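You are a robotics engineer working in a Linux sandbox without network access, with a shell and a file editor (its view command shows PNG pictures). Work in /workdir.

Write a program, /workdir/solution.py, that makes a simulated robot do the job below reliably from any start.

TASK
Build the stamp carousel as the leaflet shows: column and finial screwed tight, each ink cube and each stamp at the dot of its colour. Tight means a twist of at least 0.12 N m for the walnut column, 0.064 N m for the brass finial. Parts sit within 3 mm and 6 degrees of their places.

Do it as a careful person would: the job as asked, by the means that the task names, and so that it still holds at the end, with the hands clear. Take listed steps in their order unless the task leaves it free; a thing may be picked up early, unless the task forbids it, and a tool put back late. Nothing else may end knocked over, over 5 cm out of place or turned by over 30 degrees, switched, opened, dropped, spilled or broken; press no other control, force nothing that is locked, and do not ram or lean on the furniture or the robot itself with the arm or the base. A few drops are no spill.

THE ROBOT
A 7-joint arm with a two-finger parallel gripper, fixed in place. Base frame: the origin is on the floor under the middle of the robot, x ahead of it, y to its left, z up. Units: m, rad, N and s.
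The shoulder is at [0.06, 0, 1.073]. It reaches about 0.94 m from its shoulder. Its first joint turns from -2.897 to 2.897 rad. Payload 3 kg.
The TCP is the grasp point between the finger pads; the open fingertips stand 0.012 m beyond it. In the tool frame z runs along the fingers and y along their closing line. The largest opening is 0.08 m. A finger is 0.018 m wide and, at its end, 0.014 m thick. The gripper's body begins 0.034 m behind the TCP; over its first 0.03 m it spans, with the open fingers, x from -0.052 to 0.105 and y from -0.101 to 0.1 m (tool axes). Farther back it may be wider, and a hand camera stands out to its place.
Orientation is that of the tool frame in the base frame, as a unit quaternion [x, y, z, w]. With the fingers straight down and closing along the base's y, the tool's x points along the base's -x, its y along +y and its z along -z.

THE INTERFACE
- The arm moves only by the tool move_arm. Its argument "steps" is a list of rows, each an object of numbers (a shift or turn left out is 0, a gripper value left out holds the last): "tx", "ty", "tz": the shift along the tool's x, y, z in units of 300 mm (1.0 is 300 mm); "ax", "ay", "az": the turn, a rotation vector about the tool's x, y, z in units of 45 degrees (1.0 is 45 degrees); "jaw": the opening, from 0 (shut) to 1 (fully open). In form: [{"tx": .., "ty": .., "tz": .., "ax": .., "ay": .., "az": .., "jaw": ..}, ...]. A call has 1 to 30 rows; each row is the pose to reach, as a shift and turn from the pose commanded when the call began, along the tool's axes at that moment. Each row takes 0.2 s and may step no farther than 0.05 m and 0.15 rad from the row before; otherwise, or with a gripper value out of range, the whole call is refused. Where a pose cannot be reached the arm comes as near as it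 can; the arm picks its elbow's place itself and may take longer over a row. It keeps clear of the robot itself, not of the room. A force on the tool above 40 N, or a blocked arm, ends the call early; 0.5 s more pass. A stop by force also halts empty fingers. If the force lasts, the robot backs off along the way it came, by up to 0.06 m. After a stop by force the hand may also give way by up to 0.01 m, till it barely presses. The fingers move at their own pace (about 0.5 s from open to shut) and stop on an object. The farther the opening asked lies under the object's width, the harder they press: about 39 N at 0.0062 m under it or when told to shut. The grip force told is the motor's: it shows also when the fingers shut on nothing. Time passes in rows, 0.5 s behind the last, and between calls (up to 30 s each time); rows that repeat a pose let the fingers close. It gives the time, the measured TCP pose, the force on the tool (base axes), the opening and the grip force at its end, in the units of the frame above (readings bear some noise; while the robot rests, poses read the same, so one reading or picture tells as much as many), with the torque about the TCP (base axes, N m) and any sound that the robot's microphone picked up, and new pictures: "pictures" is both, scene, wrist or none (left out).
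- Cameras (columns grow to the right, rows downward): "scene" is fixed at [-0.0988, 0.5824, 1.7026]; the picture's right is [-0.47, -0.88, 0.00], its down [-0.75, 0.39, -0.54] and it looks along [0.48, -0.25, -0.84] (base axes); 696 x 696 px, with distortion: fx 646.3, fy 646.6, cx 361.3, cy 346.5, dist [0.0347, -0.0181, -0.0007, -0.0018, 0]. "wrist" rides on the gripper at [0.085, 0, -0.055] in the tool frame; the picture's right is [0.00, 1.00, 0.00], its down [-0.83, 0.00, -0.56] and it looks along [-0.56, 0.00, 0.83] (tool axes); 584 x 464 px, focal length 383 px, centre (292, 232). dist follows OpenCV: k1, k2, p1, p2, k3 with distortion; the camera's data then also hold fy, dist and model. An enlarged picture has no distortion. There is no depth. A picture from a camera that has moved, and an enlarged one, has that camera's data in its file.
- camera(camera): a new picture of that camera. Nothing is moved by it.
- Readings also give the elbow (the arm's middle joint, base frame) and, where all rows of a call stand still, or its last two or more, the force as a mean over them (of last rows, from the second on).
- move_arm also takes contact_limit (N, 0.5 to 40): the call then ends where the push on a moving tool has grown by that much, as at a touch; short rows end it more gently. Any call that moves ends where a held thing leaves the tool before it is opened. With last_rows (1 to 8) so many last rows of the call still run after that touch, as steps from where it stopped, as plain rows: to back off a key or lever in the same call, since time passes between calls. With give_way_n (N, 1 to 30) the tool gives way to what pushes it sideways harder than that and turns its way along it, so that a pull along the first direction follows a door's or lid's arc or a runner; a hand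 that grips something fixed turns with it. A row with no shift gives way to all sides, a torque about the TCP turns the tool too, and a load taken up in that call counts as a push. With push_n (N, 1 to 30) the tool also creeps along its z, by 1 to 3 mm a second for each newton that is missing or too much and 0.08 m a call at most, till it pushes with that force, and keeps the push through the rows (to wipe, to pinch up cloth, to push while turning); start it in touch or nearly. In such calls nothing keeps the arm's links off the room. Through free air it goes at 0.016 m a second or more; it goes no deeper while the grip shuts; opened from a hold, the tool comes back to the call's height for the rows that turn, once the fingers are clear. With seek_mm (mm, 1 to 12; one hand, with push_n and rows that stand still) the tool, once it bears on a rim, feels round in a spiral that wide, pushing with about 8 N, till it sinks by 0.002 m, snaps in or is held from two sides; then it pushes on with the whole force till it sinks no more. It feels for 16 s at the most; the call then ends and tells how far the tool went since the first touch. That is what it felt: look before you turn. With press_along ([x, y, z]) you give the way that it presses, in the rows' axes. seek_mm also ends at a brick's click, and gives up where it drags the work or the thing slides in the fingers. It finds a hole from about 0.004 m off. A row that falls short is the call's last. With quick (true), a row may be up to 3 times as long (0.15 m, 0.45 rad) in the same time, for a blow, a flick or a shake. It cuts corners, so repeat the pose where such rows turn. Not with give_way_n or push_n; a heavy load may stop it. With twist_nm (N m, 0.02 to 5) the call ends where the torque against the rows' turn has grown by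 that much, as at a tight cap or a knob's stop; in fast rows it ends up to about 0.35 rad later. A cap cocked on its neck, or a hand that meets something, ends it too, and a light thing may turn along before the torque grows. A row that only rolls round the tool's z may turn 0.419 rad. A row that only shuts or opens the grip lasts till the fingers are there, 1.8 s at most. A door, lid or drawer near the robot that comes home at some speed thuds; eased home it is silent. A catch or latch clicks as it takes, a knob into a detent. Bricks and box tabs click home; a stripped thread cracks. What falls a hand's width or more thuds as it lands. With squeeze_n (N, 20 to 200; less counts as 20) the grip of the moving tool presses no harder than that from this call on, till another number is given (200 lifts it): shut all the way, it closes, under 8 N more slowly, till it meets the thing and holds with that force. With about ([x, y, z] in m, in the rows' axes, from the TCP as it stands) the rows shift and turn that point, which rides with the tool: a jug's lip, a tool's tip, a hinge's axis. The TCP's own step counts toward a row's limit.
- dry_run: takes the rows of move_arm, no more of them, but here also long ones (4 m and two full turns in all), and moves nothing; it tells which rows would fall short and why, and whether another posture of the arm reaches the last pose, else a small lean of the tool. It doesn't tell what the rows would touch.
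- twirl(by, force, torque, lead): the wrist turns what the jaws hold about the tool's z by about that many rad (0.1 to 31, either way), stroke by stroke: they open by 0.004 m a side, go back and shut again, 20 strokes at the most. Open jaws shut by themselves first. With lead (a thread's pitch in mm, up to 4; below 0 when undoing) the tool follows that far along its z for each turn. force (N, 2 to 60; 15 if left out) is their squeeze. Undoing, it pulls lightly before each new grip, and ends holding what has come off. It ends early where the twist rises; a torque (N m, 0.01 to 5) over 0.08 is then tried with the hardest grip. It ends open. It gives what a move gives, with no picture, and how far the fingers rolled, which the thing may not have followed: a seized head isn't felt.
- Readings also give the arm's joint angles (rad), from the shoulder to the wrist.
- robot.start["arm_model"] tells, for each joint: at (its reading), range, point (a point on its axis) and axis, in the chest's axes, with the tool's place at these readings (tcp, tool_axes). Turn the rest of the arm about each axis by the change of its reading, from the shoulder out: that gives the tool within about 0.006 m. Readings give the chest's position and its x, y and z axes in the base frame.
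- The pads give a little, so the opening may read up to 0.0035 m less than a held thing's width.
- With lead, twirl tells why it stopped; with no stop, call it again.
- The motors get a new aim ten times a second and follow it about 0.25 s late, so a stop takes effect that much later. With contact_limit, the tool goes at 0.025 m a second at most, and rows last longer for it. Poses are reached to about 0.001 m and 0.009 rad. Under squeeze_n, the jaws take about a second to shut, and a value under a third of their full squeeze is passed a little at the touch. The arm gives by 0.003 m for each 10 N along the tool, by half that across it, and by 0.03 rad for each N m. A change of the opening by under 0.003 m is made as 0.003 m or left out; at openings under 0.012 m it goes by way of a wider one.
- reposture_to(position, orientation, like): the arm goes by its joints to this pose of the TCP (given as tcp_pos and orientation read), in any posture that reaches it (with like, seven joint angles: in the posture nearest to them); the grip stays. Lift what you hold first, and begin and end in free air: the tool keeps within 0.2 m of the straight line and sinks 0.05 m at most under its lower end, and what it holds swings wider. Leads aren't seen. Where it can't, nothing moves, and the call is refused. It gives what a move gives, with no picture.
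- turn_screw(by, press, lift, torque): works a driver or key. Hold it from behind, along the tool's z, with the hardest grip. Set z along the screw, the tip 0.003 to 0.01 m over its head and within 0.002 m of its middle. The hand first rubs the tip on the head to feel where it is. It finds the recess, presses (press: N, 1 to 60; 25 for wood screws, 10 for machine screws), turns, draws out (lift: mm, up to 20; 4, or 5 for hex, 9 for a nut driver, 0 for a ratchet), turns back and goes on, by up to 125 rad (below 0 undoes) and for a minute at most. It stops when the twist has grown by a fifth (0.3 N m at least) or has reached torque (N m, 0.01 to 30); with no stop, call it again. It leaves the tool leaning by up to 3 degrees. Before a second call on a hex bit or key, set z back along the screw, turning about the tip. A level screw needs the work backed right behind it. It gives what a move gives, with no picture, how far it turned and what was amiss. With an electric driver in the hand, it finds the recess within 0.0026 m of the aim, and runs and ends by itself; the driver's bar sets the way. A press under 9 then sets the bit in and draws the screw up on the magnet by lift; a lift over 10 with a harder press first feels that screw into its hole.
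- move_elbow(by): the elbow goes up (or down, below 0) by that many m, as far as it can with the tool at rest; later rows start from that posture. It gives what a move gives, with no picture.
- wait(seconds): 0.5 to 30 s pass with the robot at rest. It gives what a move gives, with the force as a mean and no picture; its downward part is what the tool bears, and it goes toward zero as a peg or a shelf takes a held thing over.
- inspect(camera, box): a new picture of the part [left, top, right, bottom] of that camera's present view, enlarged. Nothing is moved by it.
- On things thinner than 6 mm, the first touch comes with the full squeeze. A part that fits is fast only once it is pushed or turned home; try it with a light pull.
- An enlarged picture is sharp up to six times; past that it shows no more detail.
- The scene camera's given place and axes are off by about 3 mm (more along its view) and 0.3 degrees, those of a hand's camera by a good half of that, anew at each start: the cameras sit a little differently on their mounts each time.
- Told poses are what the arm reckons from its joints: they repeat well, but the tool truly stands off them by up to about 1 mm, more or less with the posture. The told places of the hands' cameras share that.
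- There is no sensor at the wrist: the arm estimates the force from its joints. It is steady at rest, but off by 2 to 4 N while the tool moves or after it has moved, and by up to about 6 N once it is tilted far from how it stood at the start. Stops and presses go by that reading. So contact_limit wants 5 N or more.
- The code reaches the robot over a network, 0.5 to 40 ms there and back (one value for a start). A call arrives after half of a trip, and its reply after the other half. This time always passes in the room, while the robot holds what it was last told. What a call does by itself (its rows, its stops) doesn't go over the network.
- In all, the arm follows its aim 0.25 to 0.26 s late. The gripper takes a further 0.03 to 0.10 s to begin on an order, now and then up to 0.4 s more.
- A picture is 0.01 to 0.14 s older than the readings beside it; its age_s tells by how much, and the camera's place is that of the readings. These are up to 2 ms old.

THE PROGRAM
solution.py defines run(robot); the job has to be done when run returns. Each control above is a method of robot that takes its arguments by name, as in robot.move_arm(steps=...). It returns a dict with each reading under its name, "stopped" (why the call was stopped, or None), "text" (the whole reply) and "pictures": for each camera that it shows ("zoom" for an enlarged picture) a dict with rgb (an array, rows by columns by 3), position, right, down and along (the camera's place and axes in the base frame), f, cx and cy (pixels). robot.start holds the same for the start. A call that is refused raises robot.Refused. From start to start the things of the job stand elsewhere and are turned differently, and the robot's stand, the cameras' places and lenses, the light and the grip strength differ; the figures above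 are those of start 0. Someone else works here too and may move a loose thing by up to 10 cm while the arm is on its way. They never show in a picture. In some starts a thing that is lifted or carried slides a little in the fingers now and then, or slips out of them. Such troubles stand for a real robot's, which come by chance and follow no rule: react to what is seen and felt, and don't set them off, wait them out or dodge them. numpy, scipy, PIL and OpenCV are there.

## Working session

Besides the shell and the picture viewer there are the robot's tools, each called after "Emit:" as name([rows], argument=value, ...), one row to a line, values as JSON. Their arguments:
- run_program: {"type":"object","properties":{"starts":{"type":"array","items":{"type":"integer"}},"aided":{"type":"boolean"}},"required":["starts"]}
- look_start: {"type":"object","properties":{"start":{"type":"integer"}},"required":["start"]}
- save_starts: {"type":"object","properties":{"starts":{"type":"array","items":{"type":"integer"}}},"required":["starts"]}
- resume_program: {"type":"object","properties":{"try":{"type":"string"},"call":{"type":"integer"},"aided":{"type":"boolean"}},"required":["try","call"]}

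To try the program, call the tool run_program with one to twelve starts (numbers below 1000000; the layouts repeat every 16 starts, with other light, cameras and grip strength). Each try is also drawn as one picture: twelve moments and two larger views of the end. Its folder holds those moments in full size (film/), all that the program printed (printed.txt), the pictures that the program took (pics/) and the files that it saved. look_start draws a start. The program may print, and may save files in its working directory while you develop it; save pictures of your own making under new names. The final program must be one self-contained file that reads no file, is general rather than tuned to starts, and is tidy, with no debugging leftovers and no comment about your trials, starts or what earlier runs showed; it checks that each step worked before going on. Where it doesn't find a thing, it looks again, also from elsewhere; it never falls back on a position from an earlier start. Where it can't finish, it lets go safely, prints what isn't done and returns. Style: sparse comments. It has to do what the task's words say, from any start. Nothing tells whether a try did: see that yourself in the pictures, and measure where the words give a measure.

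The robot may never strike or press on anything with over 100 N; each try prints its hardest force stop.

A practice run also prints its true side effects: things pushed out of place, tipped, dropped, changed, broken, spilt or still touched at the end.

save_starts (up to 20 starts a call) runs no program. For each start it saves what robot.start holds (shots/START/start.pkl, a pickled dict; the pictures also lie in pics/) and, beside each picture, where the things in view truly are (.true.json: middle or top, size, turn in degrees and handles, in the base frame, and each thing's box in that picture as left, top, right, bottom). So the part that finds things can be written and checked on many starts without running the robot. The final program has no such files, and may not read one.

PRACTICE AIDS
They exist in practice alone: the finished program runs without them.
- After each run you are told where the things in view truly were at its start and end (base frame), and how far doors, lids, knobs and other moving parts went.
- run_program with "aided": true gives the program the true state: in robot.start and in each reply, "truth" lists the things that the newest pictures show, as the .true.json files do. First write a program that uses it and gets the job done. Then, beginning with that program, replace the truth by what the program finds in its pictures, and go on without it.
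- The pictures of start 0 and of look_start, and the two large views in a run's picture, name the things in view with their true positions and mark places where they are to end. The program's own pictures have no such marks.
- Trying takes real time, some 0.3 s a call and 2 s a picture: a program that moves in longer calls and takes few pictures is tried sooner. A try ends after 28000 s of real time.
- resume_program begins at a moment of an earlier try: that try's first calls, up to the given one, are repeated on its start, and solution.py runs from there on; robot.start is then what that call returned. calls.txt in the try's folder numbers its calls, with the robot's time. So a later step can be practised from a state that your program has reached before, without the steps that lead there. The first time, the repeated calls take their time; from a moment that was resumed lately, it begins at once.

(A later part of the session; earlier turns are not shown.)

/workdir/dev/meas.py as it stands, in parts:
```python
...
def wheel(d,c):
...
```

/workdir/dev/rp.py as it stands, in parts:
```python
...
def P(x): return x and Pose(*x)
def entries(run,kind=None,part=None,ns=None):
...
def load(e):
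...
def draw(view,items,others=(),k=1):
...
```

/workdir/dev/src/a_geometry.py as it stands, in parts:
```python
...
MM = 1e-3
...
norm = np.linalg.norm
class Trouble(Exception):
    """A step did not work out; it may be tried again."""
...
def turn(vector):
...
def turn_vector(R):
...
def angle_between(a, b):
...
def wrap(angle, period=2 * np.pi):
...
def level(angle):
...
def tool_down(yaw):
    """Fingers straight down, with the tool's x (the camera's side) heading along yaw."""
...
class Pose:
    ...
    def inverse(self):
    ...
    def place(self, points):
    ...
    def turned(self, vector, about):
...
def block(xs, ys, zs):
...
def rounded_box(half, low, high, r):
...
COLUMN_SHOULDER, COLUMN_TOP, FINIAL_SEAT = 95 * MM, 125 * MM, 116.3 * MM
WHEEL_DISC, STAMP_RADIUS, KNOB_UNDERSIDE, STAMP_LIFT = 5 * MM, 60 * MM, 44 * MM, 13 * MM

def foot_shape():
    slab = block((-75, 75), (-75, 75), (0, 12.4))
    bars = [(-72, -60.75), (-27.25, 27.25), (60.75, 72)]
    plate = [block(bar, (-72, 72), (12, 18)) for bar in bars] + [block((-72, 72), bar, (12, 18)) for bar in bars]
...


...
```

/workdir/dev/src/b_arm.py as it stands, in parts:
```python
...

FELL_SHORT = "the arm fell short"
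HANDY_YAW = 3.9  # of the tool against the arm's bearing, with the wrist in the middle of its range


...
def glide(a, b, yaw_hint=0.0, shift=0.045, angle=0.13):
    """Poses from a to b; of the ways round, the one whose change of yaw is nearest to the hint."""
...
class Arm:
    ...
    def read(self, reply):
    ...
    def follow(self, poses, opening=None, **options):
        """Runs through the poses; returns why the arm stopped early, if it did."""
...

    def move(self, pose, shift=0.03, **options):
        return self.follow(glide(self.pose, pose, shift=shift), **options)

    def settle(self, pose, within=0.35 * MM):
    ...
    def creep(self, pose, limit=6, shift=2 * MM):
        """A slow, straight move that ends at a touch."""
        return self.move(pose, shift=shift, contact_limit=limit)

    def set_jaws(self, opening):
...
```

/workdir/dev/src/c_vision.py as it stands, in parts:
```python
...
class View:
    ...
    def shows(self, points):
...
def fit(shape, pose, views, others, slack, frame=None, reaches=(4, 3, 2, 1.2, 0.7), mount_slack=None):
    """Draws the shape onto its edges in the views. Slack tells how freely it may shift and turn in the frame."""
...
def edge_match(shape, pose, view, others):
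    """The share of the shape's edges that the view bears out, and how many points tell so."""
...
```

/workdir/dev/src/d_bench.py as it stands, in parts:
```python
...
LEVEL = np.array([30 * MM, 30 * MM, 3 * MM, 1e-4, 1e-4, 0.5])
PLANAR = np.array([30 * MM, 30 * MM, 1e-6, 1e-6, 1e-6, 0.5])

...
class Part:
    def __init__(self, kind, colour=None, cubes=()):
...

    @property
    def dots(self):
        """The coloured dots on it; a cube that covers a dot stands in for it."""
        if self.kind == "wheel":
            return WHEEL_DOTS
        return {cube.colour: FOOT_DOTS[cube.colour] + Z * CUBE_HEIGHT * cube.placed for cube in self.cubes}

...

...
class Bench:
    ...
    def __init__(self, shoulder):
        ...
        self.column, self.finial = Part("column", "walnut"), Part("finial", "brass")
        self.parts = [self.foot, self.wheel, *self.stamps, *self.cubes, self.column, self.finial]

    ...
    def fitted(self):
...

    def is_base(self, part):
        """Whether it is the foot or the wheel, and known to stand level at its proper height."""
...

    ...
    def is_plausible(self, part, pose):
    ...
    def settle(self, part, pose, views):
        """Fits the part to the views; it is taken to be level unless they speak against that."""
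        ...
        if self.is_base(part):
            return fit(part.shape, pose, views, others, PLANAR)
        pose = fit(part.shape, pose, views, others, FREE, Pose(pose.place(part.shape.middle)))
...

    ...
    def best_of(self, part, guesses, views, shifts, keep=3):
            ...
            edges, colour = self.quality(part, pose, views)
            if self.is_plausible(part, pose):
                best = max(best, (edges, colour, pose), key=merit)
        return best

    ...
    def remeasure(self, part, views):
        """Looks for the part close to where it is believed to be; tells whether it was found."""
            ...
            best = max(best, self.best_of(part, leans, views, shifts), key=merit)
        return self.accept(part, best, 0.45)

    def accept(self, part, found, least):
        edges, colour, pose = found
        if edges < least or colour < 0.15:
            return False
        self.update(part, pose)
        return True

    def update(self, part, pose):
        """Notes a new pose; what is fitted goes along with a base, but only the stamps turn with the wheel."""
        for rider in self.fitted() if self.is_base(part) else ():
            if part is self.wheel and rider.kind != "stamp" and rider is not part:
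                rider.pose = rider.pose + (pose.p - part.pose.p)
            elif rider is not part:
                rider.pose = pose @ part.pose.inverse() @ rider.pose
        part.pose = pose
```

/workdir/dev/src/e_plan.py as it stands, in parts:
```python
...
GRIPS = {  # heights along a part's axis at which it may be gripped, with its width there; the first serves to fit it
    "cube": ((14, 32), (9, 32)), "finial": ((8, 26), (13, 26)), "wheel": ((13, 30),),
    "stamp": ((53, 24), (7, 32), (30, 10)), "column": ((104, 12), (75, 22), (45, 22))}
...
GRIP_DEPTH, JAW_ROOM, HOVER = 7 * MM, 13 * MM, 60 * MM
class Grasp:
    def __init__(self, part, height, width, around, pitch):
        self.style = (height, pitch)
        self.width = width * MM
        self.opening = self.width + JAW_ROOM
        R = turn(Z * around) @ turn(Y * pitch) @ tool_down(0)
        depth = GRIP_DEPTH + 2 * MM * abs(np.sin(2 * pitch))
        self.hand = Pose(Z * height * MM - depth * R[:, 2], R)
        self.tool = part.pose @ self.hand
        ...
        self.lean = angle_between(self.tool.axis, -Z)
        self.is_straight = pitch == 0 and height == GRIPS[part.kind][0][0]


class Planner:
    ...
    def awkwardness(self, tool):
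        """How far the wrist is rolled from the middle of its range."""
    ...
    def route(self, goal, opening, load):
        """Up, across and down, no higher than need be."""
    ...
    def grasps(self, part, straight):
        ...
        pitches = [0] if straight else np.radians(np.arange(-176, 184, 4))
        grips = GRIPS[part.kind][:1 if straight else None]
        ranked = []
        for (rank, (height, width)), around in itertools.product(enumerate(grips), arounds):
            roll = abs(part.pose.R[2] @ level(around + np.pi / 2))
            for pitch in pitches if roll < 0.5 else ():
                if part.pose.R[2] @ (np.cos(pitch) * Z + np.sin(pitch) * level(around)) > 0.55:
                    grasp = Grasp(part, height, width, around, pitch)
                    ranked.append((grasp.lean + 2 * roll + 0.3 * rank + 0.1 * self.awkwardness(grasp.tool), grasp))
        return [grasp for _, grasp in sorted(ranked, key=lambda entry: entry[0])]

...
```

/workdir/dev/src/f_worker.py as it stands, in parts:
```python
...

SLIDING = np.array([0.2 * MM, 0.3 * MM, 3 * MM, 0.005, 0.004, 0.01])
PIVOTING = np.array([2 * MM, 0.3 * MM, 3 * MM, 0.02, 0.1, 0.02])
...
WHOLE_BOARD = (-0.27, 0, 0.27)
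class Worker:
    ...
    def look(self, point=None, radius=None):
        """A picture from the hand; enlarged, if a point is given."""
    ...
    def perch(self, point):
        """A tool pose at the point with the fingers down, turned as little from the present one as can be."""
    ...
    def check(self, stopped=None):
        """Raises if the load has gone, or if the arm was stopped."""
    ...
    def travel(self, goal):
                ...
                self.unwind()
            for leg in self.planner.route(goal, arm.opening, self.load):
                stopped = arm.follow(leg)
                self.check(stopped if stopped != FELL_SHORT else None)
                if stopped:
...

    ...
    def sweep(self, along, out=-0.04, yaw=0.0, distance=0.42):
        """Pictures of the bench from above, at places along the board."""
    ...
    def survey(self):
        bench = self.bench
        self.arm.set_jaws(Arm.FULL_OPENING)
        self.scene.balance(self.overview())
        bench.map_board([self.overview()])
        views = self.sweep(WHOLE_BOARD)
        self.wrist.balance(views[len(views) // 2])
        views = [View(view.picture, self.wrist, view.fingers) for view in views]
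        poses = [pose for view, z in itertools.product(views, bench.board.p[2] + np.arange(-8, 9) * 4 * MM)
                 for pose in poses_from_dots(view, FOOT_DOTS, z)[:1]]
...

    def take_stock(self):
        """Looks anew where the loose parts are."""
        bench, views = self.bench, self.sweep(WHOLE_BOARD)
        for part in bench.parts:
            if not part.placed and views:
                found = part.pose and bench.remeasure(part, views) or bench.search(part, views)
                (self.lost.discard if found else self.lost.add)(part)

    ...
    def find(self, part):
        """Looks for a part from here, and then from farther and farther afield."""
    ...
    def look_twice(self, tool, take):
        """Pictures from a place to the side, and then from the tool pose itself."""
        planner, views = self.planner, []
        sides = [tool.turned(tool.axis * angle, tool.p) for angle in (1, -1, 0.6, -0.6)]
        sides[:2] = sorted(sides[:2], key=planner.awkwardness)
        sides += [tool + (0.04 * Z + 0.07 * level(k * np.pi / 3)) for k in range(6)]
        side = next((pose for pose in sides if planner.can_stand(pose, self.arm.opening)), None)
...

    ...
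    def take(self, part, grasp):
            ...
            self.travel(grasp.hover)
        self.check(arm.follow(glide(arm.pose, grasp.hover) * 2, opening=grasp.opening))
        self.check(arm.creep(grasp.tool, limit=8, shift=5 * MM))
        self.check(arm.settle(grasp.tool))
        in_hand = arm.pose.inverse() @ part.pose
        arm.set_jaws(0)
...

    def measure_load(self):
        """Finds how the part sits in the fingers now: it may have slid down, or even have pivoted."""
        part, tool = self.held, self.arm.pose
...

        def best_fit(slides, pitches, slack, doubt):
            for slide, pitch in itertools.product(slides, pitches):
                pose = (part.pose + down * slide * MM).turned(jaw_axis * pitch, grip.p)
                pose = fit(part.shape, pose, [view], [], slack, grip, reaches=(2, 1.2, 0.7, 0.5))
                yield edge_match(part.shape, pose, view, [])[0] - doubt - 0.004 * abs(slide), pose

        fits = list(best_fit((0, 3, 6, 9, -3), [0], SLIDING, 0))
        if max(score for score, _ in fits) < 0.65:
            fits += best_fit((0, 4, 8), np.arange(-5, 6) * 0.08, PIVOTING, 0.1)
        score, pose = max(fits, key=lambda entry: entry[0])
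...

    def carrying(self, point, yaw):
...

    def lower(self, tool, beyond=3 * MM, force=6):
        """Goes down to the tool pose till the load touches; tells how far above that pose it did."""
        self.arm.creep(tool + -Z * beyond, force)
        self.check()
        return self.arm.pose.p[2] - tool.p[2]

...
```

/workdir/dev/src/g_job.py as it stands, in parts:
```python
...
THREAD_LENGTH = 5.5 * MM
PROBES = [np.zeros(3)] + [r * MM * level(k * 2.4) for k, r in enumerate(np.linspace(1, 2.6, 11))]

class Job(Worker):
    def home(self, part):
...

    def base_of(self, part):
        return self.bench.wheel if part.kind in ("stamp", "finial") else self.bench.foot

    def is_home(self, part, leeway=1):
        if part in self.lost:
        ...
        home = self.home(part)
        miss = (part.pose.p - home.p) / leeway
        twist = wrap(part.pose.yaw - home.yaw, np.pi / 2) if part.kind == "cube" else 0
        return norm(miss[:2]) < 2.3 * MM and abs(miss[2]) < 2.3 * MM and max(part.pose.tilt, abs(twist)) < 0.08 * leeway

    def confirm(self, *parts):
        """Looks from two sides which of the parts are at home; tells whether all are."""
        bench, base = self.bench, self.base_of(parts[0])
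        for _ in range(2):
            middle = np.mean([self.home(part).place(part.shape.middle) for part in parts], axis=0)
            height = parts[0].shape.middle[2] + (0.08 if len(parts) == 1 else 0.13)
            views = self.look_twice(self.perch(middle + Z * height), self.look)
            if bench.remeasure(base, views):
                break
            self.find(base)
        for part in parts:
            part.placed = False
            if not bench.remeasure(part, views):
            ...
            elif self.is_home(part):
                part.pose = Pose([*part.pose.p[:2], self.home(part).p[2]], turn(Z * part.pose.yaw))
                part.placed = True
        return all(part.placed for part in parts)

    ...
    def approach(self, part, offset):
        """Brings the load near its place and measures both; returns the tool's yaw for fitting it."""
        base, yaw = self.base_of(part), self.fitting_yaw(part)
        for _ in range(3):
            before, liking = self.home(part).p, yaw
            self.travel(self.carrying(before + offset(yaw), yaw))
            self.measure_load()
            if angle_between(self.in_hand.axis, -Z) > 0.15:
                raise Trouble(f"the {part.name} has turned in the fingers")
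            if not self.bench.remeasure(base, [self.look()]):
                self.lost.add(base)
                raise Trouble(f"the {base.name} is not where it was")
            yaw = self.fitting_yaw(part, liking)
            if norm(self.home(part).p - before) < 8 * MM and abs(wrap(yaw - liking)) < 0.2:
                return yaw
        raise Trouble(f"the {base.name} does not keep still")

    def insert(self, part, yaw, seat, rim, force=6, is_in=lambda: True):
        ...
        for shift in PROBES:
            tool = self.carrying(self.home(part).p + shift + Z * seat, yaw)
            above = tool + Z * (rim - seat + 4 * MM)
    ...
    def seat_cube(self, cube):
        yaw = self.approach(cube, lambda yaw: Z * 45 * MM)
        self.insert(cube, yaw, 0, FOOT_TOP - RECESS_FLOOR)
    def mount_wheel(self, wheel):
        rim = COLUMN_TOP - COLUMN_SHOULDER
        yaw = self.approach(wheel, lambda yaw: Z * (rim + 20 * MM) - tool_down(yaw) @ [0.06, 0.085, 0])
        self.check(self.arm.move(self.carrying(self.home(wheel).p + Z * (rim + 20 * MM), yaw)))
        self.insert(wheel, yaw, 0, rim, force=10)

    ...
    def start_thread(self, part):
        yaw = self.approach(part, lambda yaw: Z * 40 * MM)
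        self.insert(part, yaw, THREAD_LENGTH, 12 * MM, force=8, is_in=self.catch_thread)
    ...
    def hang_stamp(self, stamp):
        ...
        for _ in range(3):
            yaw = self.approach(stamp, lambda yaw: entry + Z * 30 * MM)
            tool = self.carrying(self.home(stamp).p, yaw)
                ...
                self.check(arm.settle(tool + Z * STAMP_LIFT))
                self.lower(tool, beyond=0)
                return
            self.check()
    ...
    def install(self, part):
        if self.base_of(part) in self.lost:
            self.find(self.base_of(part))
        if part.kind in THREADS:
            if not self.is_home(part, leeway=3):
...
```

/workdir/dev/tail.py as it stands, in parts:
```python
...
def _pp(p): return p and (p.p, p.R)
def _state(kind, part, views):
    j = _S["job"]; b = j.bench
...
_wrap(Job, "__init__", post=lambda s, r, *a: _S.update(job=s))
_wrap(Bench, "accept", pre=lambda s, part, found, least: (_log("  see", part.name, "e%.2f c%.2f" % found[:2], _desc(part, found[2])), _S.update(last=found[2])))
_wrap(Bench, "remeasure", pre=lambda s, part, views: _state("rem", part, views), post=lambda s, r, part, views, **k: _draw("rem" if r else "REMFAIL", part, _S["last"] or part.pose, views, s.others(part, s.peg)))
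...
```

View /workdir/dev/t.jpg

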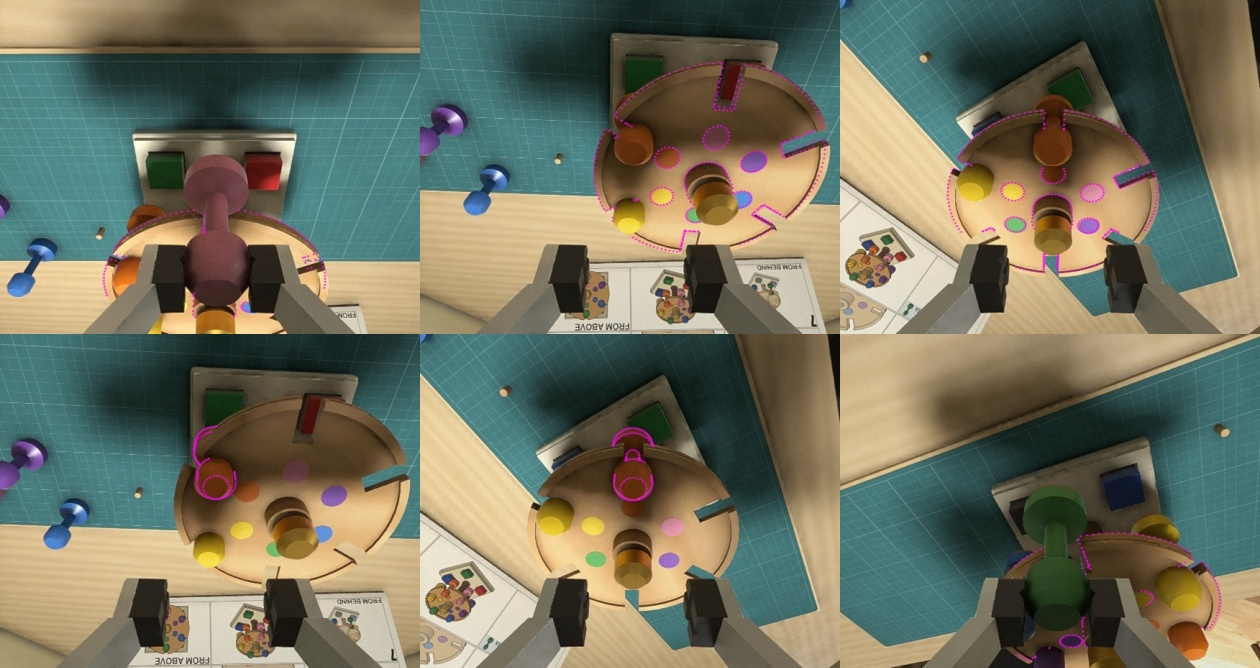

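```bash
cd /workdir/dev && cat > ed.py <<'EOF'
def sub(path, old, new, count=1):
    p = '/workdir/dev/' + path
    s = open(p).read()
    assert s.count(old) >= 1, (path, old)
    assert count != 1 or s.count(old) == 1, (path, old, s.count(old))
    open(p, 'w').write(s.replace(old, new))
EOF
python3 - <<'EOF'
import sys; sys.path.insert(0,'/workdir/dev')
from ed import sub
A,B,C,D,E,F,G=['src/'+n for n in('a_geometry.py','b_arm.py','c_vision.py','d_bench.py','e_plan.py','f_worker.py','g_job.py')]
sub(A,"5 * MM, 60 * MM, 44 * MM, 13 * MM","5 * MM, 60 * MM, 45.5 * MM, 14 * MM")
sub(A,"    slab = block((-75, 75), (-75, 75), (0, 12.4))\n","    slab = rounded_box(75, 0, 12.4, 2.5)\n")
sub(B,'''    def move(self, pose, shift=0.03, **options):
        return self.follow(glide(self.pose, pose, shift=shift), **options)
''','''    def move(self, pose, shift=0.03, **options):
        return self.follow(glide(self.pose, pose, shift=shift) + [pose] * STANDING_ROWS, **options)
''')
sub(B,"        return self.move(pose, shift=shift, contact_limit=limit)\n","        return self.follow(glide(self.pose, pose, shift=shift), contact_limit=limit)\n")
sub(B,'FELL_SHORT = "the arm fell short"\n','FELL_SHORT = "the arm fell short"\nSTANDING_ROWS = 3  # let the arm come to rest\n')
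# bench
sub(D,"PLANAR = np.array([30 * MM, 30 * MM, 1e-6, 1e-6, 1e-6, 0.5])","ROCKING = np.array([30 * MM, 30 * MM, 1e-6, 0.005, 0.005, 0.5])")
sub(D,"return fit(part.shape, pose, views, others, PLANAR)","return fit(part.shape, pose, views, others, ROCKING)")
sub(D,"            if self.is_plausible(part, pose):\n                best =","            in_view = part.dots or any(view.shows(pose.place(part.shape.middle[None]))[0] for view in views)\n            if in_view and self.is_plausible(part, pose):\n                best =")
sub(D,"        return self.accept(part, best, 0.45)\n","        return self.accept(part, best, 0.42, 0.55)\n")
sub(D,'''    def accept(self, part, found, least):
        edges, colour, pose = found
        if edges < least or colour < 0.15:
            return False
        self.update(part, pose)
        return True

    def update(self, part, pose):
        """Notes a new pose; what is fitted goes along with a base, but only the stamps turn with the wheel."""
        for rider in self.fitted() if self.is_base(part) else ():
            if part is self.wheel and rider.kind != "stamp" and rider is not part:
                rider.pose = rider.pose + (pose.p - part.pose.p)
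            elif rider is not part:
                rider.pose = pose @ part.pose.inverse() @ rider.pose
        part.pose = pose
''','''    def accept(self, part, found, least, least_without_colour=1):
        edges, colour, pose = found
        if edges < (least if colour > 0.15 else least_without_colour):
            return False
        if self.is_base(part):
            self.move_base(part, pose)
        else:
            part.pose = pose
        return True

    def move_base(self, base, pose):
        """What is fitted goes along with a base, but only the stamps turn with the wheel."""
        old = base.pose
        new = Pose(pose.p if norm(pose.p - old.p) > 2.5 * MM else old.p, turn(Z * pose.yaw))
        for part in self.fitted():
            if base is self.foot or part is base or part.kind == "stamp":
                part.pose = new @ old.inverse() @ part.pose
            else:
                part.pose = part.pose + (new.p - old.p)
''')
sub(D,"self.parts = [self.foot, self.wheel, *self.stamps, *self.cubes, self.column, self.finial]","self.parts = [self.foot, self.wheel, *self.stamps, self.column, self.finial, *self.cubes[::-1]]")
sub(D,'''    def is_base(self, part):''','''    @property
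    def top_base(self):
        return self.wheel if self.wheel.placed else self.foot

    def is_base(self, part):''')
# plan
sub(E,'''    def __init__(self, part, height, width, around, pitch):
        self.style = (height, pitch)
''','''    def __init__(self, part, height, width, around, pitch, depth):
        self.style = (height, pitch, depth)
''')
sub(E,"        depth = GRIP_DEPTH + 2 * MM * abs(np.sin(2 * pitch))\n","")
sub(E,"        self.is_straight = pitch == 0 and height == GRIPS[part.kind][0][0]\n","")
sub(E,'''            for pitch in pitches if roll < 0.5 else ():
                if part.pose.R[2] @ (np.cos(pitch) * Z + np.sin(pitch) * level(around)) > 0.55:
                    grasp = Grasp(part, height, width, around, pitch)
                    ranked.append((grasp.lean + 2 * roll + 0.3 * rank + 0.1 * self.awkwardness(grasp.tool), grasp))
''','''            for pitch, depth in itertools.product(pitches, depths) if roll < 0.5 else ():
                if part.pose.R[2] @ (np.cos(pitch) * Z + np.sin(pitch) * level(around)) > 0.55:
                    grasp = Grasp(part, height, width, around, pitch, depth)
                    cost = grasp.lean + 2 * roll + 0.3 * rank + 100 * depth + 0.1 * self.awkwardness(grasp.tool)
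                    ranked.append((cost, grasp))
''')
sub(E,"        grips = GRIPS[part.kind][:1 if straight else None]\n","        grips = GRIPS[part.kind][:1 if straight else None]\n        depths = [GRIP_DEPTH] if straight else [GRIP_DEPTH, 9 * MM]\n")
# worker
sub(F,'''            for leg in self.planner.route(goal, arm.opening, self.load):
                stopped = arm.follow(leg)
''','''            legs = self.planner.route(goal, arm.opening, self.load)
            legs[-1] += [goal] * STANDING_ROWS
            for leg in legs:
                stopped = arm.follow(leg)
''')
sub(F,'''        """Looks anew where the loose parts are."""
        bench, views = self.bench, self.sweep(WHOLE_BOARD)
        for part in bench.parts:
            if not part.placed and views:
''','''        """Looks anew where the carousel and the loose parts are."""
        bench, views = self.bench, self.sweep(WHOLE_BOARD)
        for part in bench.parts:
            if views and (part is bench.top_base or not part.placed):
''')
sub(F,'''        """Pictures from a place to the side, and then from the tool pose itself."""
        planner, views = self.planner, []
        sides = [tool.turned(tool.axis * angle, tool.p) for angle in (1, -1, 0.6, -0.6)]
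        sides[:2] = sorted(sides[:2], key=planner.awkwardness)
''','''        """Pictures from another side, and then from the tool pose itself."""
        planner, views = self.planner, []
        sides = [tool.turned(tool.axis * angle, tool.p) for angle in np.outer((2.3, 1.7, 1.1, 0.6), (1, -1)).flat]
''')
sub(F,'''        self.check(arm.follow(glide(arm.pose, grasp.hover) * 2, opening=grasp.opening))
        self.check(arm.creep(grasp.tool, limit=8, shift=5 * MM))
        self.check(arm.settle(grasp.tool))
''','''        self.check(arm.move(grasp.hover, opening=grasp.opening))
        if not arm.creep(grasp.tool, limit=8, shift=5 * MM):
            self.check(arm.settle(grasp.tool))
        elif norm(arm.pose.p - grasp.tool.p) < 3 * MM:
            self.check(arm.move(arm.pose + Z * 2 * MM))
        else:
            raise Trouble(f"the fingers met something on their way to the {part.name}")
''')
sub(F,'''    def lower(self, tool, beyond=3 * MM, force=6):
        """Goes down to the tool pose till the load touches; tells how far above that pose it did."""
        self.arm.creep(tool + -Z * beyond, force)
        self.check()
''','''    def lower(self, tool, force=6):
        """Goes down to the tool pose till the load touches; tells how far above that pose it did."""
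        touched = self.arm.creep(tool + -Z * 9 * MM, force)
        self.check(None if touched else f"nothing bears the {self.held.name} where it should")
''')
# job
sub(G,"PROBES = [np.zeros(3)] + [r * MM * level(k * 2.4) for k, r in enumerate(np.linspace(1, 2.6, 11))]",
 "PROBES = sorted(block(range(-2, 3), range(-2, 3), [0]) * MM, key=lambda p: np.hypot(p[0] - 0.1 * MM, 1.3 * p[1]))[:19]")
sub(G,'''    def base_of(self, part):
        return self.bench.wheel if part.kind in ("stamp", "finial") else self.bench.foot

''','')
sub(G,'''        miss = (part.pose.p - home.p) / leeway
        twist = wrap(part.pose.yaw - home.yaw, np.pi / 2) if part.kind == "cube" else 0
        return norm(miss[:2]) < 2.3 * MM and abs(miss[2]) < 2.3 * MM and max(part.pose.tilt, abs(twist)) < 0.08 * leeway
''','''        miss = (part.middle - home.place(part.shape.middle)) / leeway
        twist = wrap(part.pose.yaw - home.yaw, np.pi / 2) if part.kind == "cube" else 0
        play = 4.5 * MM if part.kind == "stamp" else 2.3 * MM
        return norm(miss[:2]) < 2.3 * MM and abs(miss[2]) < play and max(part.pose.tilt, abs(twist)) < 0.08 * leeway
''')
sub(G,'''        bench, base = self.bench, self.base_of(parts[0])
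        for _ in range(2):
            middle = np.mean([self.home(part).place(part.shape.middle) for part in parts], axis=0)
            height = parts[0].shape.middle[2] + (0.08 if len(parts) == 1 else 0.13)
            views = self.look_twice(self.perch(middle + Z * height), self.look)
            if bench.remeasure(base, views):
                break
            self.find(base)
        for part in parts:
''','''        bench = self.bench
        middle = np.mean([self.home(part).place(part.shape.middle) for part in parts], axis=0)
        height = parts[0].shape.middle[2] + (0.08 if len(parts) == 1 else 0.13)
        views = self.look_twice(self.perch(middle + Z * height), self.look)
        if bench.wheel.placed and not bench.remeasure(bench.wheel, views):
            raise Trouble("the wheel is not where it was")
        for part in parts:
''')
sub(G,'''                part.pose = Pose([*part.pose.p[:2], self.home(part).p[2]], turn(Z * part.pose.yaw))
''','''                part.pose = Pose(self.home(part).p, turn(Z * part.pose.yaw))
''')
sub(G,'''        """Brings the load near its place and measures both; returns the tool's yaw for fitting it."""
        base, yaw = self.base_of(part), self.fitting_yaw(part)
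        for _ in range(3):
            before, liking = self.home(part).p, yaw
            self.travel(self.carrying(before + offset(yaw), yaw))
            self.measure_load()
            if angle_between(self.in_hand.axis, -Z) > 0.15:
                raise Trouble(f"the {part.name} has turned in the fingers")
            if not self.bench.remeasure(base, [self.look()]):
                self.lost.add(base)
                raise Trouble(f"the {base.name} is not where it was")
''','''        """Brings the load near its place and looks at both; returns the tool's yaw for fitting it."""
        bench, yaw = self.bench, self.fitting_yaw(part)
        for _ in range(3):
            before, liking = self.home(part).p, yaw
            self.travel(self.carrying(before + offset, yaw))
            self.measure_load()
            if angle_between(self.in_hand.axis, -Z) > 0.15:
                raise Trouble(f"the {part.name} has turned in the fingers")
            if not bench.column.placed and not bench.remeasure(bench.foot, [self.look()]):
                raise Trouble("the foot is not where it was")
''')
sub(G,'''f"the {base.name} does not keep still"''','''f"the {part.name} does not keep still"''')
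sub(G,"tool = self.carrying(self.home(part).p + shift + Z * seat, yaw)","tool = self.carrying(self.home(part).p + tool_down(yaw) @ shift + Z * seat, yaw)")
sub(G,"lambda yaw: Z * 45 * MM","Z * 45 * MM")
sub(G,"lambda yaw: Z * 40 * MM","Z * 40 * MM")
sub(G,"lambda yaw: entry + Z * 30 * MM","entry")
sub(G,'''        yaw = self.approach(wheel, lambda yaw: Z * (rim + 20 * MM) - tool_down(yaw) @ [0.06, 0.085, 0])
        self.check(self.arm.move(self.carrying(self.home(wheel).p + Z * (rim + 20 * MM), yaw)))
''','''        yaw = self.approach(wheel, Z * (rim + 20 * MM))
''')
sub(G,"                self.lower(tool, beyond=0)\n","                self.lower(tool, force=5)\n")
sub(G,'''        if self.base_of(part) in self.lost:
            self.find(self.base_of(part))
''','''        if self.bench.top_base in self.lost:
            self.find(self.bench.top_base)
''')
EOF
sed -i 's/def _state(kind/def _state(kind/; s/pre=lambda s, part, found, least: /pre=lambda s, part, found, *a: /' tail.py; ./build.sh
cat > t1.py <<'EOF'
from rp import *
for run,ns in(('013_start9',[1385,1388,1420]),('013_start2',[1237,1233,1138])):
  for e in entries(run,['load'],'wheel',ns):
    B,part,V=load(e); tool=P(e['tool']); pose0=tool@P(e['in_hand']); view=V[0]; grip=tool@Pose(Z*GRIP_DEPTH)
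    out=[]
    for slack,reaches in(([0.2*MM,.3*MM,3*MM,.005,.004,.01],(2,1.2,.7,.5)),([0.2*MM,.3*MM,3*MM,.005,.004,.1],(2,1.2,.7,.5)),([0.2*MM,.3*MM,3*MM,.01,.01,.1],(4,3,2,1.2,.7,.5)),([1*MM,.3*MM,3*MM,.03,.05,.1],(5,4,3,2,1.2,.7,.5))):
        p=fit(part.shape,pose0,[view],[],np.array(slack),grip,reaches=reaches); d=tool.inverse()@p
        print(run,e['n'],'%.2f'%edge_match(part.shape,p,view,[])[0],d.p*1e3,np.degrees(turn_vector(d.R@P(e['in_hand']).R.T)))
    if e['n'] in(1385,1237): cv2.imwrite(f't{e["n"]}.png',np.hstack([draw(view,[(part.shape,pose0)]),draw(view,[(part.shape,p)])])[...,::-1])
EOF
python3 t1.py; python3 -c "
import cv2,numpy as np
cv2.imwrite('t.jpg',np.vstack([cv2.imread('t1385.png'),cv2.imread('t1237.png')]))"
```

```text
013_start9 1385 0.24 [-0.9  0.  19.7] [ 0.   0.  -0.2]
013_start9 1385 0.29 [-0.9 -0.  19.7] [ 0.  -0.   1.4]
013_start9 1385 0.64 [-0.9 -0.3 19.1] [-0.3  0.3  3.5]
013_start9 1385 0.76 [-2.  -0.5 20. ] [-0.3  0.2  3.6]
013_start9 1388 0.24 [-0.9  0.  19.9] [ 0.   0.  -0.2]
013_start9 1388 0.25 [-0.9  0.  19.7] [ 0.  -0.  -0.9]
013_start9 1388 0.66 [-0.9 -0.3 19.3] [-0.2  0.3  3.6]
013_start9 1388 0.78 [-1.8 -0.5 20. ] [-0.2  0.3  3.6]
013_start9 1420 0.66 [ 0.2  0.1 20.6] [-0.   0.1  0. ]
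013_start9 1420 0.68 [ 0.2 -0.  20.6] [-0.   0.1  0.1]
013_start9 1420 0.74 [ 0.3 -0.2 20.6] [0.2 0.2 0.4]
013_start9 1420 0.70 [ 0.4 -0.  20.5] [0.9 0.5 0.9]
013_start2 1138 0.70 [-0.2 -0.3 20.1] [-0.   0.2  0.2]
013_start2 1138 0.70 [-0.2 -0.4 20.1] [-0.   0.1  0.2]
013_start2 1138 0.70 [-0.2 -0.3 20.1] [-0.   0.3  0.1]
013_start2 1138 0.74 [ 0.3 -0.3 19.7] [-0.1  0.4  0.1]
013_start2 1233 0.69 [-0.5 -0.6 19.6] [-0.   0.1 -0.5]
013_start2 1233 0.69 [-0.5 -0.6 19.6] [-0.1  0.1 -0.6]
013_start2 1233 0.69 [-0.4 -0.6 19.6] [-0.1  0.2 -0.6]
013_start2 1233 0.70 [-0.7 -0.7 19.8] [-0.1  0.2 -0.6]
013_start2 1237 0.27 [-0.4 -0.6 20.1] [ 0.   0.  -0.1]
013_start2 1237 0.30 [-0.4 -0.5 20.1] [-0.  0. -1.]
013_start2 1237 0.31 [-0.4 -0.6 20.1] [ 0.2  0.2 -0.9]
013_start2 1237 0.37 [-0.1 -0.2 19.7] [-1.4 -0.5 -4.5]
```

View /workdir/dev/t.jpg

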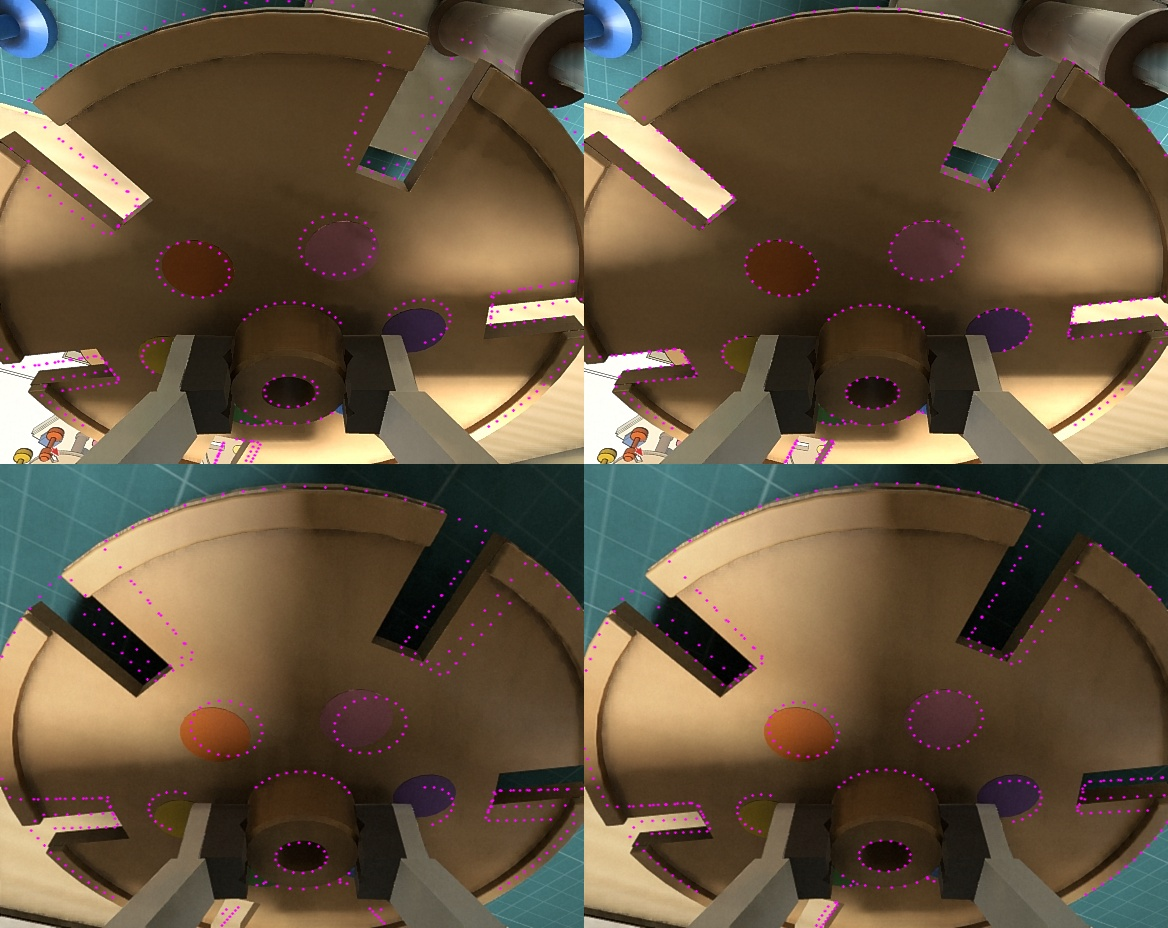

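```bash
cd /workdir/dev && python3 - <<'EOF'
import sys; sys.path.insert(0,'/workdir/dev')
from ed import sub
A,B,C,D,E,F,G=['src/'+n for n in('a_geometry.py','b_arm.py','c_vision.py','d_bench.py','e_plan.py','f_worker.py','g_job.py')]
sub(F,"SLIDING = np.array([0.2 * MM, 0.3 * MM, 3 * MM, 0.005, 0.004, 0.01])","SLIDING = np.array([0.2 * MM, 0.3 * MM, 3 * MM, 0.005, 0.004, 0.03])")
sub(F,'''        def best_fit(slides, pitches, slack, doubt):
            for slide, pitch in itertools.product(slides, pitches):
                pose = (part.pose + down * slide * MM).turned(jaw_axis * pitch, grip.p)
''','''        def fits_from(slides, turns, slack, doubt):
            for slide, vector in itertools.product(slides, turns):
                pose = (part.pose + down * slide * MM).turned(vector, grip.p)
''')
sub(F,'''        fits = list(best_fit((0, 3, 6, 9, -3), [0], SLIDING, 0))
''','''        spins = np.arange(-5, 6) * 0.05 if part is self.bench.wheel else [0]
        fits = list(fits_from((0, 3, 6, 9, -3), np.outer(spins, tool.axis), SLIDING, 0))
''')
sub(F,"            fits += best_fit((0, 4, 8), np.arange(-5, 6) * 0.08, PIVOTING, 0.1)","            fits += fits_from((0, 4, 8), np.outer(np.arange(-5, 6) * 0.08, jaw_axis), PIVOTING, 0.1)")
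sub(F,"it may have slid down, or even have pivoted.","it may have slid down, spun or even pivoted.")
EOF
./build.sh; cat t_plan.py | head -30; time python3 t_plan.py 1 3 14 2>&1 | tail -50
```

```text
from off import *
import pickle
class R:
    def __init__(s,st): s.start=st
for s in [int(a) for a in sys.argv[1:]]:
    st=pickle.load(open(f'/workdir/shots/{s}/start.pkl','rb')); T=truths(s); arm=Arm(R(st)); B=Bench(arm.chain.shoulder); P=Planner(B,arm)
    tb=T.get('teal craft board')
    if tb: B.board=Pose([*tb['centre'][:2],.7495],turn(Z*np.radians(tb['yaw'])))
    else: B.map_board([View(st['pictures']['scene'],Camera('scene',None))],.7495)
    for p in B.parts:
        t=tru(T,p)
        if t is None: print('missing',p.name); continue
        c=np.array(t['centre']); Rm=turn(Z*np.radians(t['yaw']))
        if t['tilt']:
            if p.kind=='cube': Rm=turn(B.board.R[:,0]*np.radians(t['tilt']))@Rm
            else: Rm=Rm@turn(Y*np.radians(t['tilt']))
        p.pose=Pose(c-Rm@p.shape.middle,Rm)
    out=[]; t0=time.time(); F=B.foot.pose
    for p in [*B.cubes,B.column,B.wheel,B.finial,*B.stamps]:
        if p.pose is None: continue
        for k in range(5):
            g=P.straight_grasp(p)
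            if g: break
            g,rest=P.removal(p)
            if g is None: out.append(p.name+' STUCK'); break
            tool=P.set_down(p,g.hand,rest,g.opening,P.free_spots(p)); new=tool@g.hand.inverse()
            out.append('%s[h%d lean%d ->%d lean%d tilt%d]'%(p.name,g.style[0],np.degrees(g.lean),rest,np.degrees(angle_between(tool.axis,-Z)),np.degrees(new.tilt)))
            p.pose=p.resting(rest,heading(new.axis),B.ground(new.place(p.shape.middle)))
        if p.kind=='column': B.peg.pose=p.pose
        if p.kind=='cube': p.pose=F@Pose(FOOT_DOTS[p.colour])
1 8s ['green cube[h14 lean12 ->0 lean16 tilt0]', 'brass finial[h8 lean0 ->0 lean0 tilt0]', 'orange stamp[h7 lean0 ->1 lean17 tilt94]', 'orange stamp[h53 lean43 ->0 lean50 tilt2]']
3 5s ['green stamp[h53 lean1 ->1 lean1 tilt94]', 'green stamp[h53 lean43 ->0 lean50 tilt2]']
14 7s ['brass finial[h8 lean32 ->1 lean53 tilt94]', 'brass finial[h13 lean30 ->0 lean52 tilt8]']
real	0m20.002s
user	0m20.041s
sys	0m0.114s
```

Emit:
run_program(starts=[1,3,14,5], aided=true)

```text
start 1: the program ran to its end; ended at 1302 s after 640 calls; force stops 0; side effects: flower orange on the floor; picture: runs/015_start1/film.png
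truly, at the start (base frame, m): carousel foot middle [0.482, 0.342, 0.764], turned -44.0 degrees; red ink cube middle [0.389, 0.44, 0.759], turned -36.0 degrees; green ink cube middle [0.295, 0.311, 0.757], turned -170.0 degrees; blue ink cube middle [0.437, 0.49, 0.759], turned -36.0 degrees; black ink cube middle [0.336, 0.386, 0.759], turned -50.0 degrees; notched wheel middle [0.271, 0.592, 0.759], turned -25.0 degrees; pink flower stamp middle [0.769, 0.195, 0.781], turned -53.0 degrees; orange flower stamp middle [0.507, 0.017, 0.747], turned -100.0 degrees; yellow flower stamp middle [0.73, 0.103, 0.781], turned -165.0 degrees; green flower stamp middle [0.664, 0.018, 0.781], turned -2.0 degrees; blue flower stamp middle [0.684, 0.242, 0.781], turned -44.0 degrees; purple flower stamp middle [0.649, 0.175, 0.781], turned -23.0 degrees; walnut column middle [0.62, 0.291, 0.811], turned -44.0 degrees; brass finial middle [0.399, 0.201, 0.75], turned -88.0 degrees; teal craft board middle [0.475, 0.335, 0.751], turned -44.0 degrees
truly, at the end (base frame, m): carousel foot middle [0.481, 0.342, 0.764], turned -44.0 degrees; red ink cube middle [0.418, 0.341, 0.771], turned -44.0 degrees; green ink cube middle [0.482, 0.279, 0.771], turned -135.0 degrees; blue ink cube middle [0.543, 0.343, 0.771], turned -134.0 degrees; black ink cube middle [0.48, 0.403, 0.771], turned -135.0 degrees; notched wheel middle [0.481, 0.342, 0.872], turned -50.0 degrees; pink flower stamp middle [0.435, 0.305, 0.853], turned -74.0 degrees; orange flower stamp middle [0.023, 0.287, 0.014], turned -83.0 degrees; yellow flower stamp middle [0.537, 0.32, 0.853], turned -54.0 degrees; green flower stamp middle [0.528, 0.38, 0.853], turned 164.0 degrees; blue flower stamp middle [0.472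, 0.4, 0.853], turned -146.0 degrees; purple flower stamp middle [0.426, 0.361, 0.853], turned -111.0 degrees; walnut column middle [0.481, 0.342, 0.829], turned 11.0 degrees; brass finial middle [0.481, 0.342, 0.893], turned -24.0 degrees; teal craft board middle [0.475, 0.335, 0.751], turned -44.0 degrees
Mishap: row 1 steps farther than a row can; nothing moved
Mishap: it found no way there; nothing moved
Mishap: row 1 steps farther than a row can; nothing moved
Mishap: row 1 steps farther than a row can; nothing moved
Mishap: row 1 steps farther than a row can; nothing moved
Mishap: row 1 steps farther than a row can; nothing moved
Mishap: the orange stamp slipped out of the fingers
Not in place: orange stamp

start 3: the program ran to its end; ended at 1354 s after 662 calls; force stops 0; side effects: none; picture: runs/015_start3/film.png
truly, at the start (base frame, m): carousel foot middle [0.134, 0.617, 0.764], turned 0.0 degrees; red ink cube middle [-0.001, 0.622, 0.759], turned 8.0 degrees; green ink cube middle [-0.067, 0.46, 0.756], turned -155.0 degrees; blue ink cube middle [-0.001, 0.692, 0.759], turned 8.0 degrees; black ink cube middle [-0.002, 0.515, 0.759], turned 82.0 degrees; notched wheel middle [-0.208, 0.632, 0.759], turned 68.0 degrees; pink flower stamp middle [0.433, 0.675, 0.781], turned 79.0 degrees; orange flower stamp middle [0.349, 0.474, 0.781], turned 111.0 degrees; yellow flower stamp middle [0.449, 0.602, 0.781], turned 0.0 degrees; green flower stamp middle [0.576, 0.486, 0.754], turned 89.0 degrees; blue flower stamp middle [0.335, 0.706, 0.781], turned -121.0 degrees; purple flower stamp middle [0.354, 0.607, 0.781], turned 0.0 degrees; walnut column middle [0.269, 0.677, 0.811], turned 0.0 degrees; brass finial middle [0.234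, 0.511, 0.759], turned -90.0 degrees
truly, at the end (base frame, m): carousel foot middle [0.119, 0.632, 0.764], turned 2.0 degrees; red ink cube middle [0.077, 0.587, 0.771], turned 2.0 degrees; green ink cube middle [0.164, 0.59, 0.771], turned -178.0 degrees; blue ink cube middle [0.162, 0.678, 0.771], turned -88.0 degrees; black ink cube middle [0.074, 0.674, 0.771], turned 2.0 degrees; notched wheel middle [0.119, 0.632, 0.872], turned -6.0 degrees; pink flower stamp middle [0.113, 0.574, 0.853], turned 59.0 degrees; orange flower stamp middle [0.168, 0.598, 0.853], turned 160.0 degrees; yellow flower stamp middle [0.172, 0.657, 0.853], turned 118.0 degrees; green flower stamp middle [0.124, 0.693, 0.853], turned -179.0 degrees; blue flower stamp middle [0.07, 0.667, 0.853], turned 136.0 degrees; purple flower stamp middle [0.065, 0.609, 0.853], turned -93.0 degrees; walnut column middle [0.119, 0.632, 0.829], turned 49.0 degrees; brass finial middle [0.119, 0.632, 0.893], turned -36.0 degrees; teal craft board middle [0.134, 0.607, 0.751], turned 0.0 degrees
Mishap: the arm fell short
The carousel is built.

start 14: the program ran to its end; ended at 683 s after 354 calls; force stops 0; side effects: none; picture: runs/015_start14/film.png
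truly, at the start (base frame, m): carousel foot middle [0.134, 0.475, 0.764], turned 0.0 degrees; red ink cube middle [-0.001, 0.48, 0.759], turned 8.0 degrees; green ink cube middle [-0.056, 0.334, 0.759], turned 137.0 degrees; blue ink cube middle [-0.001, 0.55, 0.759], turned 8.0 degrees; black ink cube middle [0.023, 0.335, 0.759], turned 47.0 degrees; notched wheel middle [-0.178, 0.508, 0.759], turned -105.0 degrees; pink flower stamp middle [0.438, 0.586, 0.781], turned -159.0 degrees; orange flower stamp middle [0.349, 0.385, 0.781], turned 0.0 degrees; yellow flower stamp middle [0.449, 0.46, 0.781], turned 0.0 degrees; green flower stamp middle [0.423, 0.378, 0.781], turned 144.0 degrees; blue flower stamp middle [0.349, 0.545, 0.781], turned 0.0 degrees; purple flower stamp middle [0.354, 0.465, 0.781], turned 0.0 degrees; walnut column middle [0.269, 0.535, 0.811], turned 0.0 degrees; brass finial middle [0.251, 0.291, 0.75], turned -124.0 degrees; teal craft board middle [0.134, 0.465, 0.751], turned 0.0 degrees
truly, at the end (base frame, m): carousel foot middle [0.134, 0.475, 0.764], turned 0.0 degrees; red ink cube middle [0.09, 0.432, 0.771], turned -90.0 degrees; green ink cube middle [0.179, 0.431, 0.771], turned 90.0 degrees; blue ink cube middle [0.277, 0.505, 0.759], turned 90.0 degrees; black ink cube middle [0.09, 0.519, 0.771], turned 1.0 degrees; notched wheel middle [-0.178, 0.508, 0.759], turned -105.0 degrees; pink flower stamp middle [0.438, 0.586, 0.781], turned -158.0 degrees; orange flower stamp middle [0.349, 0.385, 0.781], turned 0.0 degrees; yellow flower stamp middle [0.449, 0.46, 0.781], turned 0.0 degrees; green flower stamp middle [0.423, 0.378, 0.781], turned 144.0 degrees; blue flower stamp middle [0.349, 0.545, 0.781], turned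 0.0 degrees; purple flower stamp middle [0.354, 0.465, 0.781], turned 0.0 degrees; walnut column middle [0.234, 0.624, 0.757], turned 167.0 degrees; brass finial middle [0.251, 0.291, 0.75], turned -124.0 degrees; teal craft board middle [0.134, 0.465, 0.751], turned 0.0 degrees
Mishap: the arm fell short
Mishap: the fingers met something on their way to the blue cube
Mishap: the fingers met something on their way to the blue cube
Mishap: the fingers met something on their way to the blue cube
Mishap: the fingers met something on their way to the blue cube
Mishap: the fingers met something on their way to the blue cube
Mishap: the fingers met something on their way to the blue cube
Mishap: the fingers met something on their way to the blue cube
Mishap: the fingers met something on their way to the blue cube
Mishap: the fingers met something on their way to the blue cube
Mishap: the fingers met something on their way to the blue cube
Mishap: the fingers met something on their way to the blue cube
Not in place: wheel, yellow stamp, orange stamp, pink stamp, purple stamp, blue stamp, green stamp, walnut column, brass finial, blue cube

start 5: the program ran to its end; ended at 1356 s after 654 calls; force stops 0; side effects: none; picture: runs/015_start5/film.png
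truly, at the start (base frame, m): carousel foot middle [0.311, 0.581, 0.764], turned 0.0 degrees; red ink cube middle [0.176, 0.586, 0.759], turned 8.0 degrees; green ink cube middle [0.132, 0.429, 0.757], turned -173.0 degrees; blue ink cube middle [0.164, 0.702, 0.759], turned 179.0 degrees; black ink cube middle [0.148, 0.527, 0.759], turned 149.0 degrees; notched wheel middle [-0.046, 0.548, 0.759], turned -35.0 degrees; pink flower stamp middle [0.621, 0.646, 0.781], turned 0.0 degrees; orange flower stamp middle [0.538, 0.456, 0.781], turned -172.0 degrees; yellow flower stamp middle [0.652, 0.585, 0.781], turned 64.0 degrees; green flower stamp middle [0.619, 0.461, 0.781], turned -73.0 degrees; blue flower stamp middle [0.554, 0.687, 0.781], turned -8.0 degrees; purple flower stamp middle [0.556, 0.561, 0.781], turned -56.0 degrees; walnut column middle [0.446, 0.641, 0.811], turned 0.0 degrees; brass finial middle [0.477, 0.535, 0.759], turned -87.0 degrees; teal craft board middle [0.311, 0.571, 0.751], turned 0.0 degrees
truly, at the end (base frame, m): carousel foot middle [0.311, 0.581, 0.764], turned 0.0 degrees; red ink cube middle [0.268, 0.537, 0.771], turned 0.0 degrees; green ink cube middle [0.356, 0.537, 0.771], turned -179.0 degrees; blue ink cube middle [0.356, 0.625, 0.771], turned 90.0 degrees; black ink cube middle [0.267, 0.625, 0.771], turned 90.0 degrees; notched wheel middle [0.312, 0.581, 0.872], turned -3.0 degrees; pink flower stamp middle [0.308, 0.522, 0.853], turned 7.0 degrees; orange flower stamp middle [0.362, 0.549, 0.853], turned -116.0 degrees; yellow flower stamp middle [0.365, 0.607, 0.853], turned 179.0 degrees; green flower stamp middle [0.316, 0.64, 0.853], turned 92.0 degrees; blue flower stamp middle [0.262, 0.613, 0.853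], turned -133.0 degrees; purple flower stamp middle [0.258, 0.554, 0.853], turned -115.0 degrees; walnut column middle [0.311, 0.581, 0.829], turned 47.0 degrees; brass finial middle [0.311, 0.581, 0.893], turned -99.0 degrees; teal craft board middle [0.311, 0.571, 0.751], turned 0.0 degrees
The carousel is built.
```

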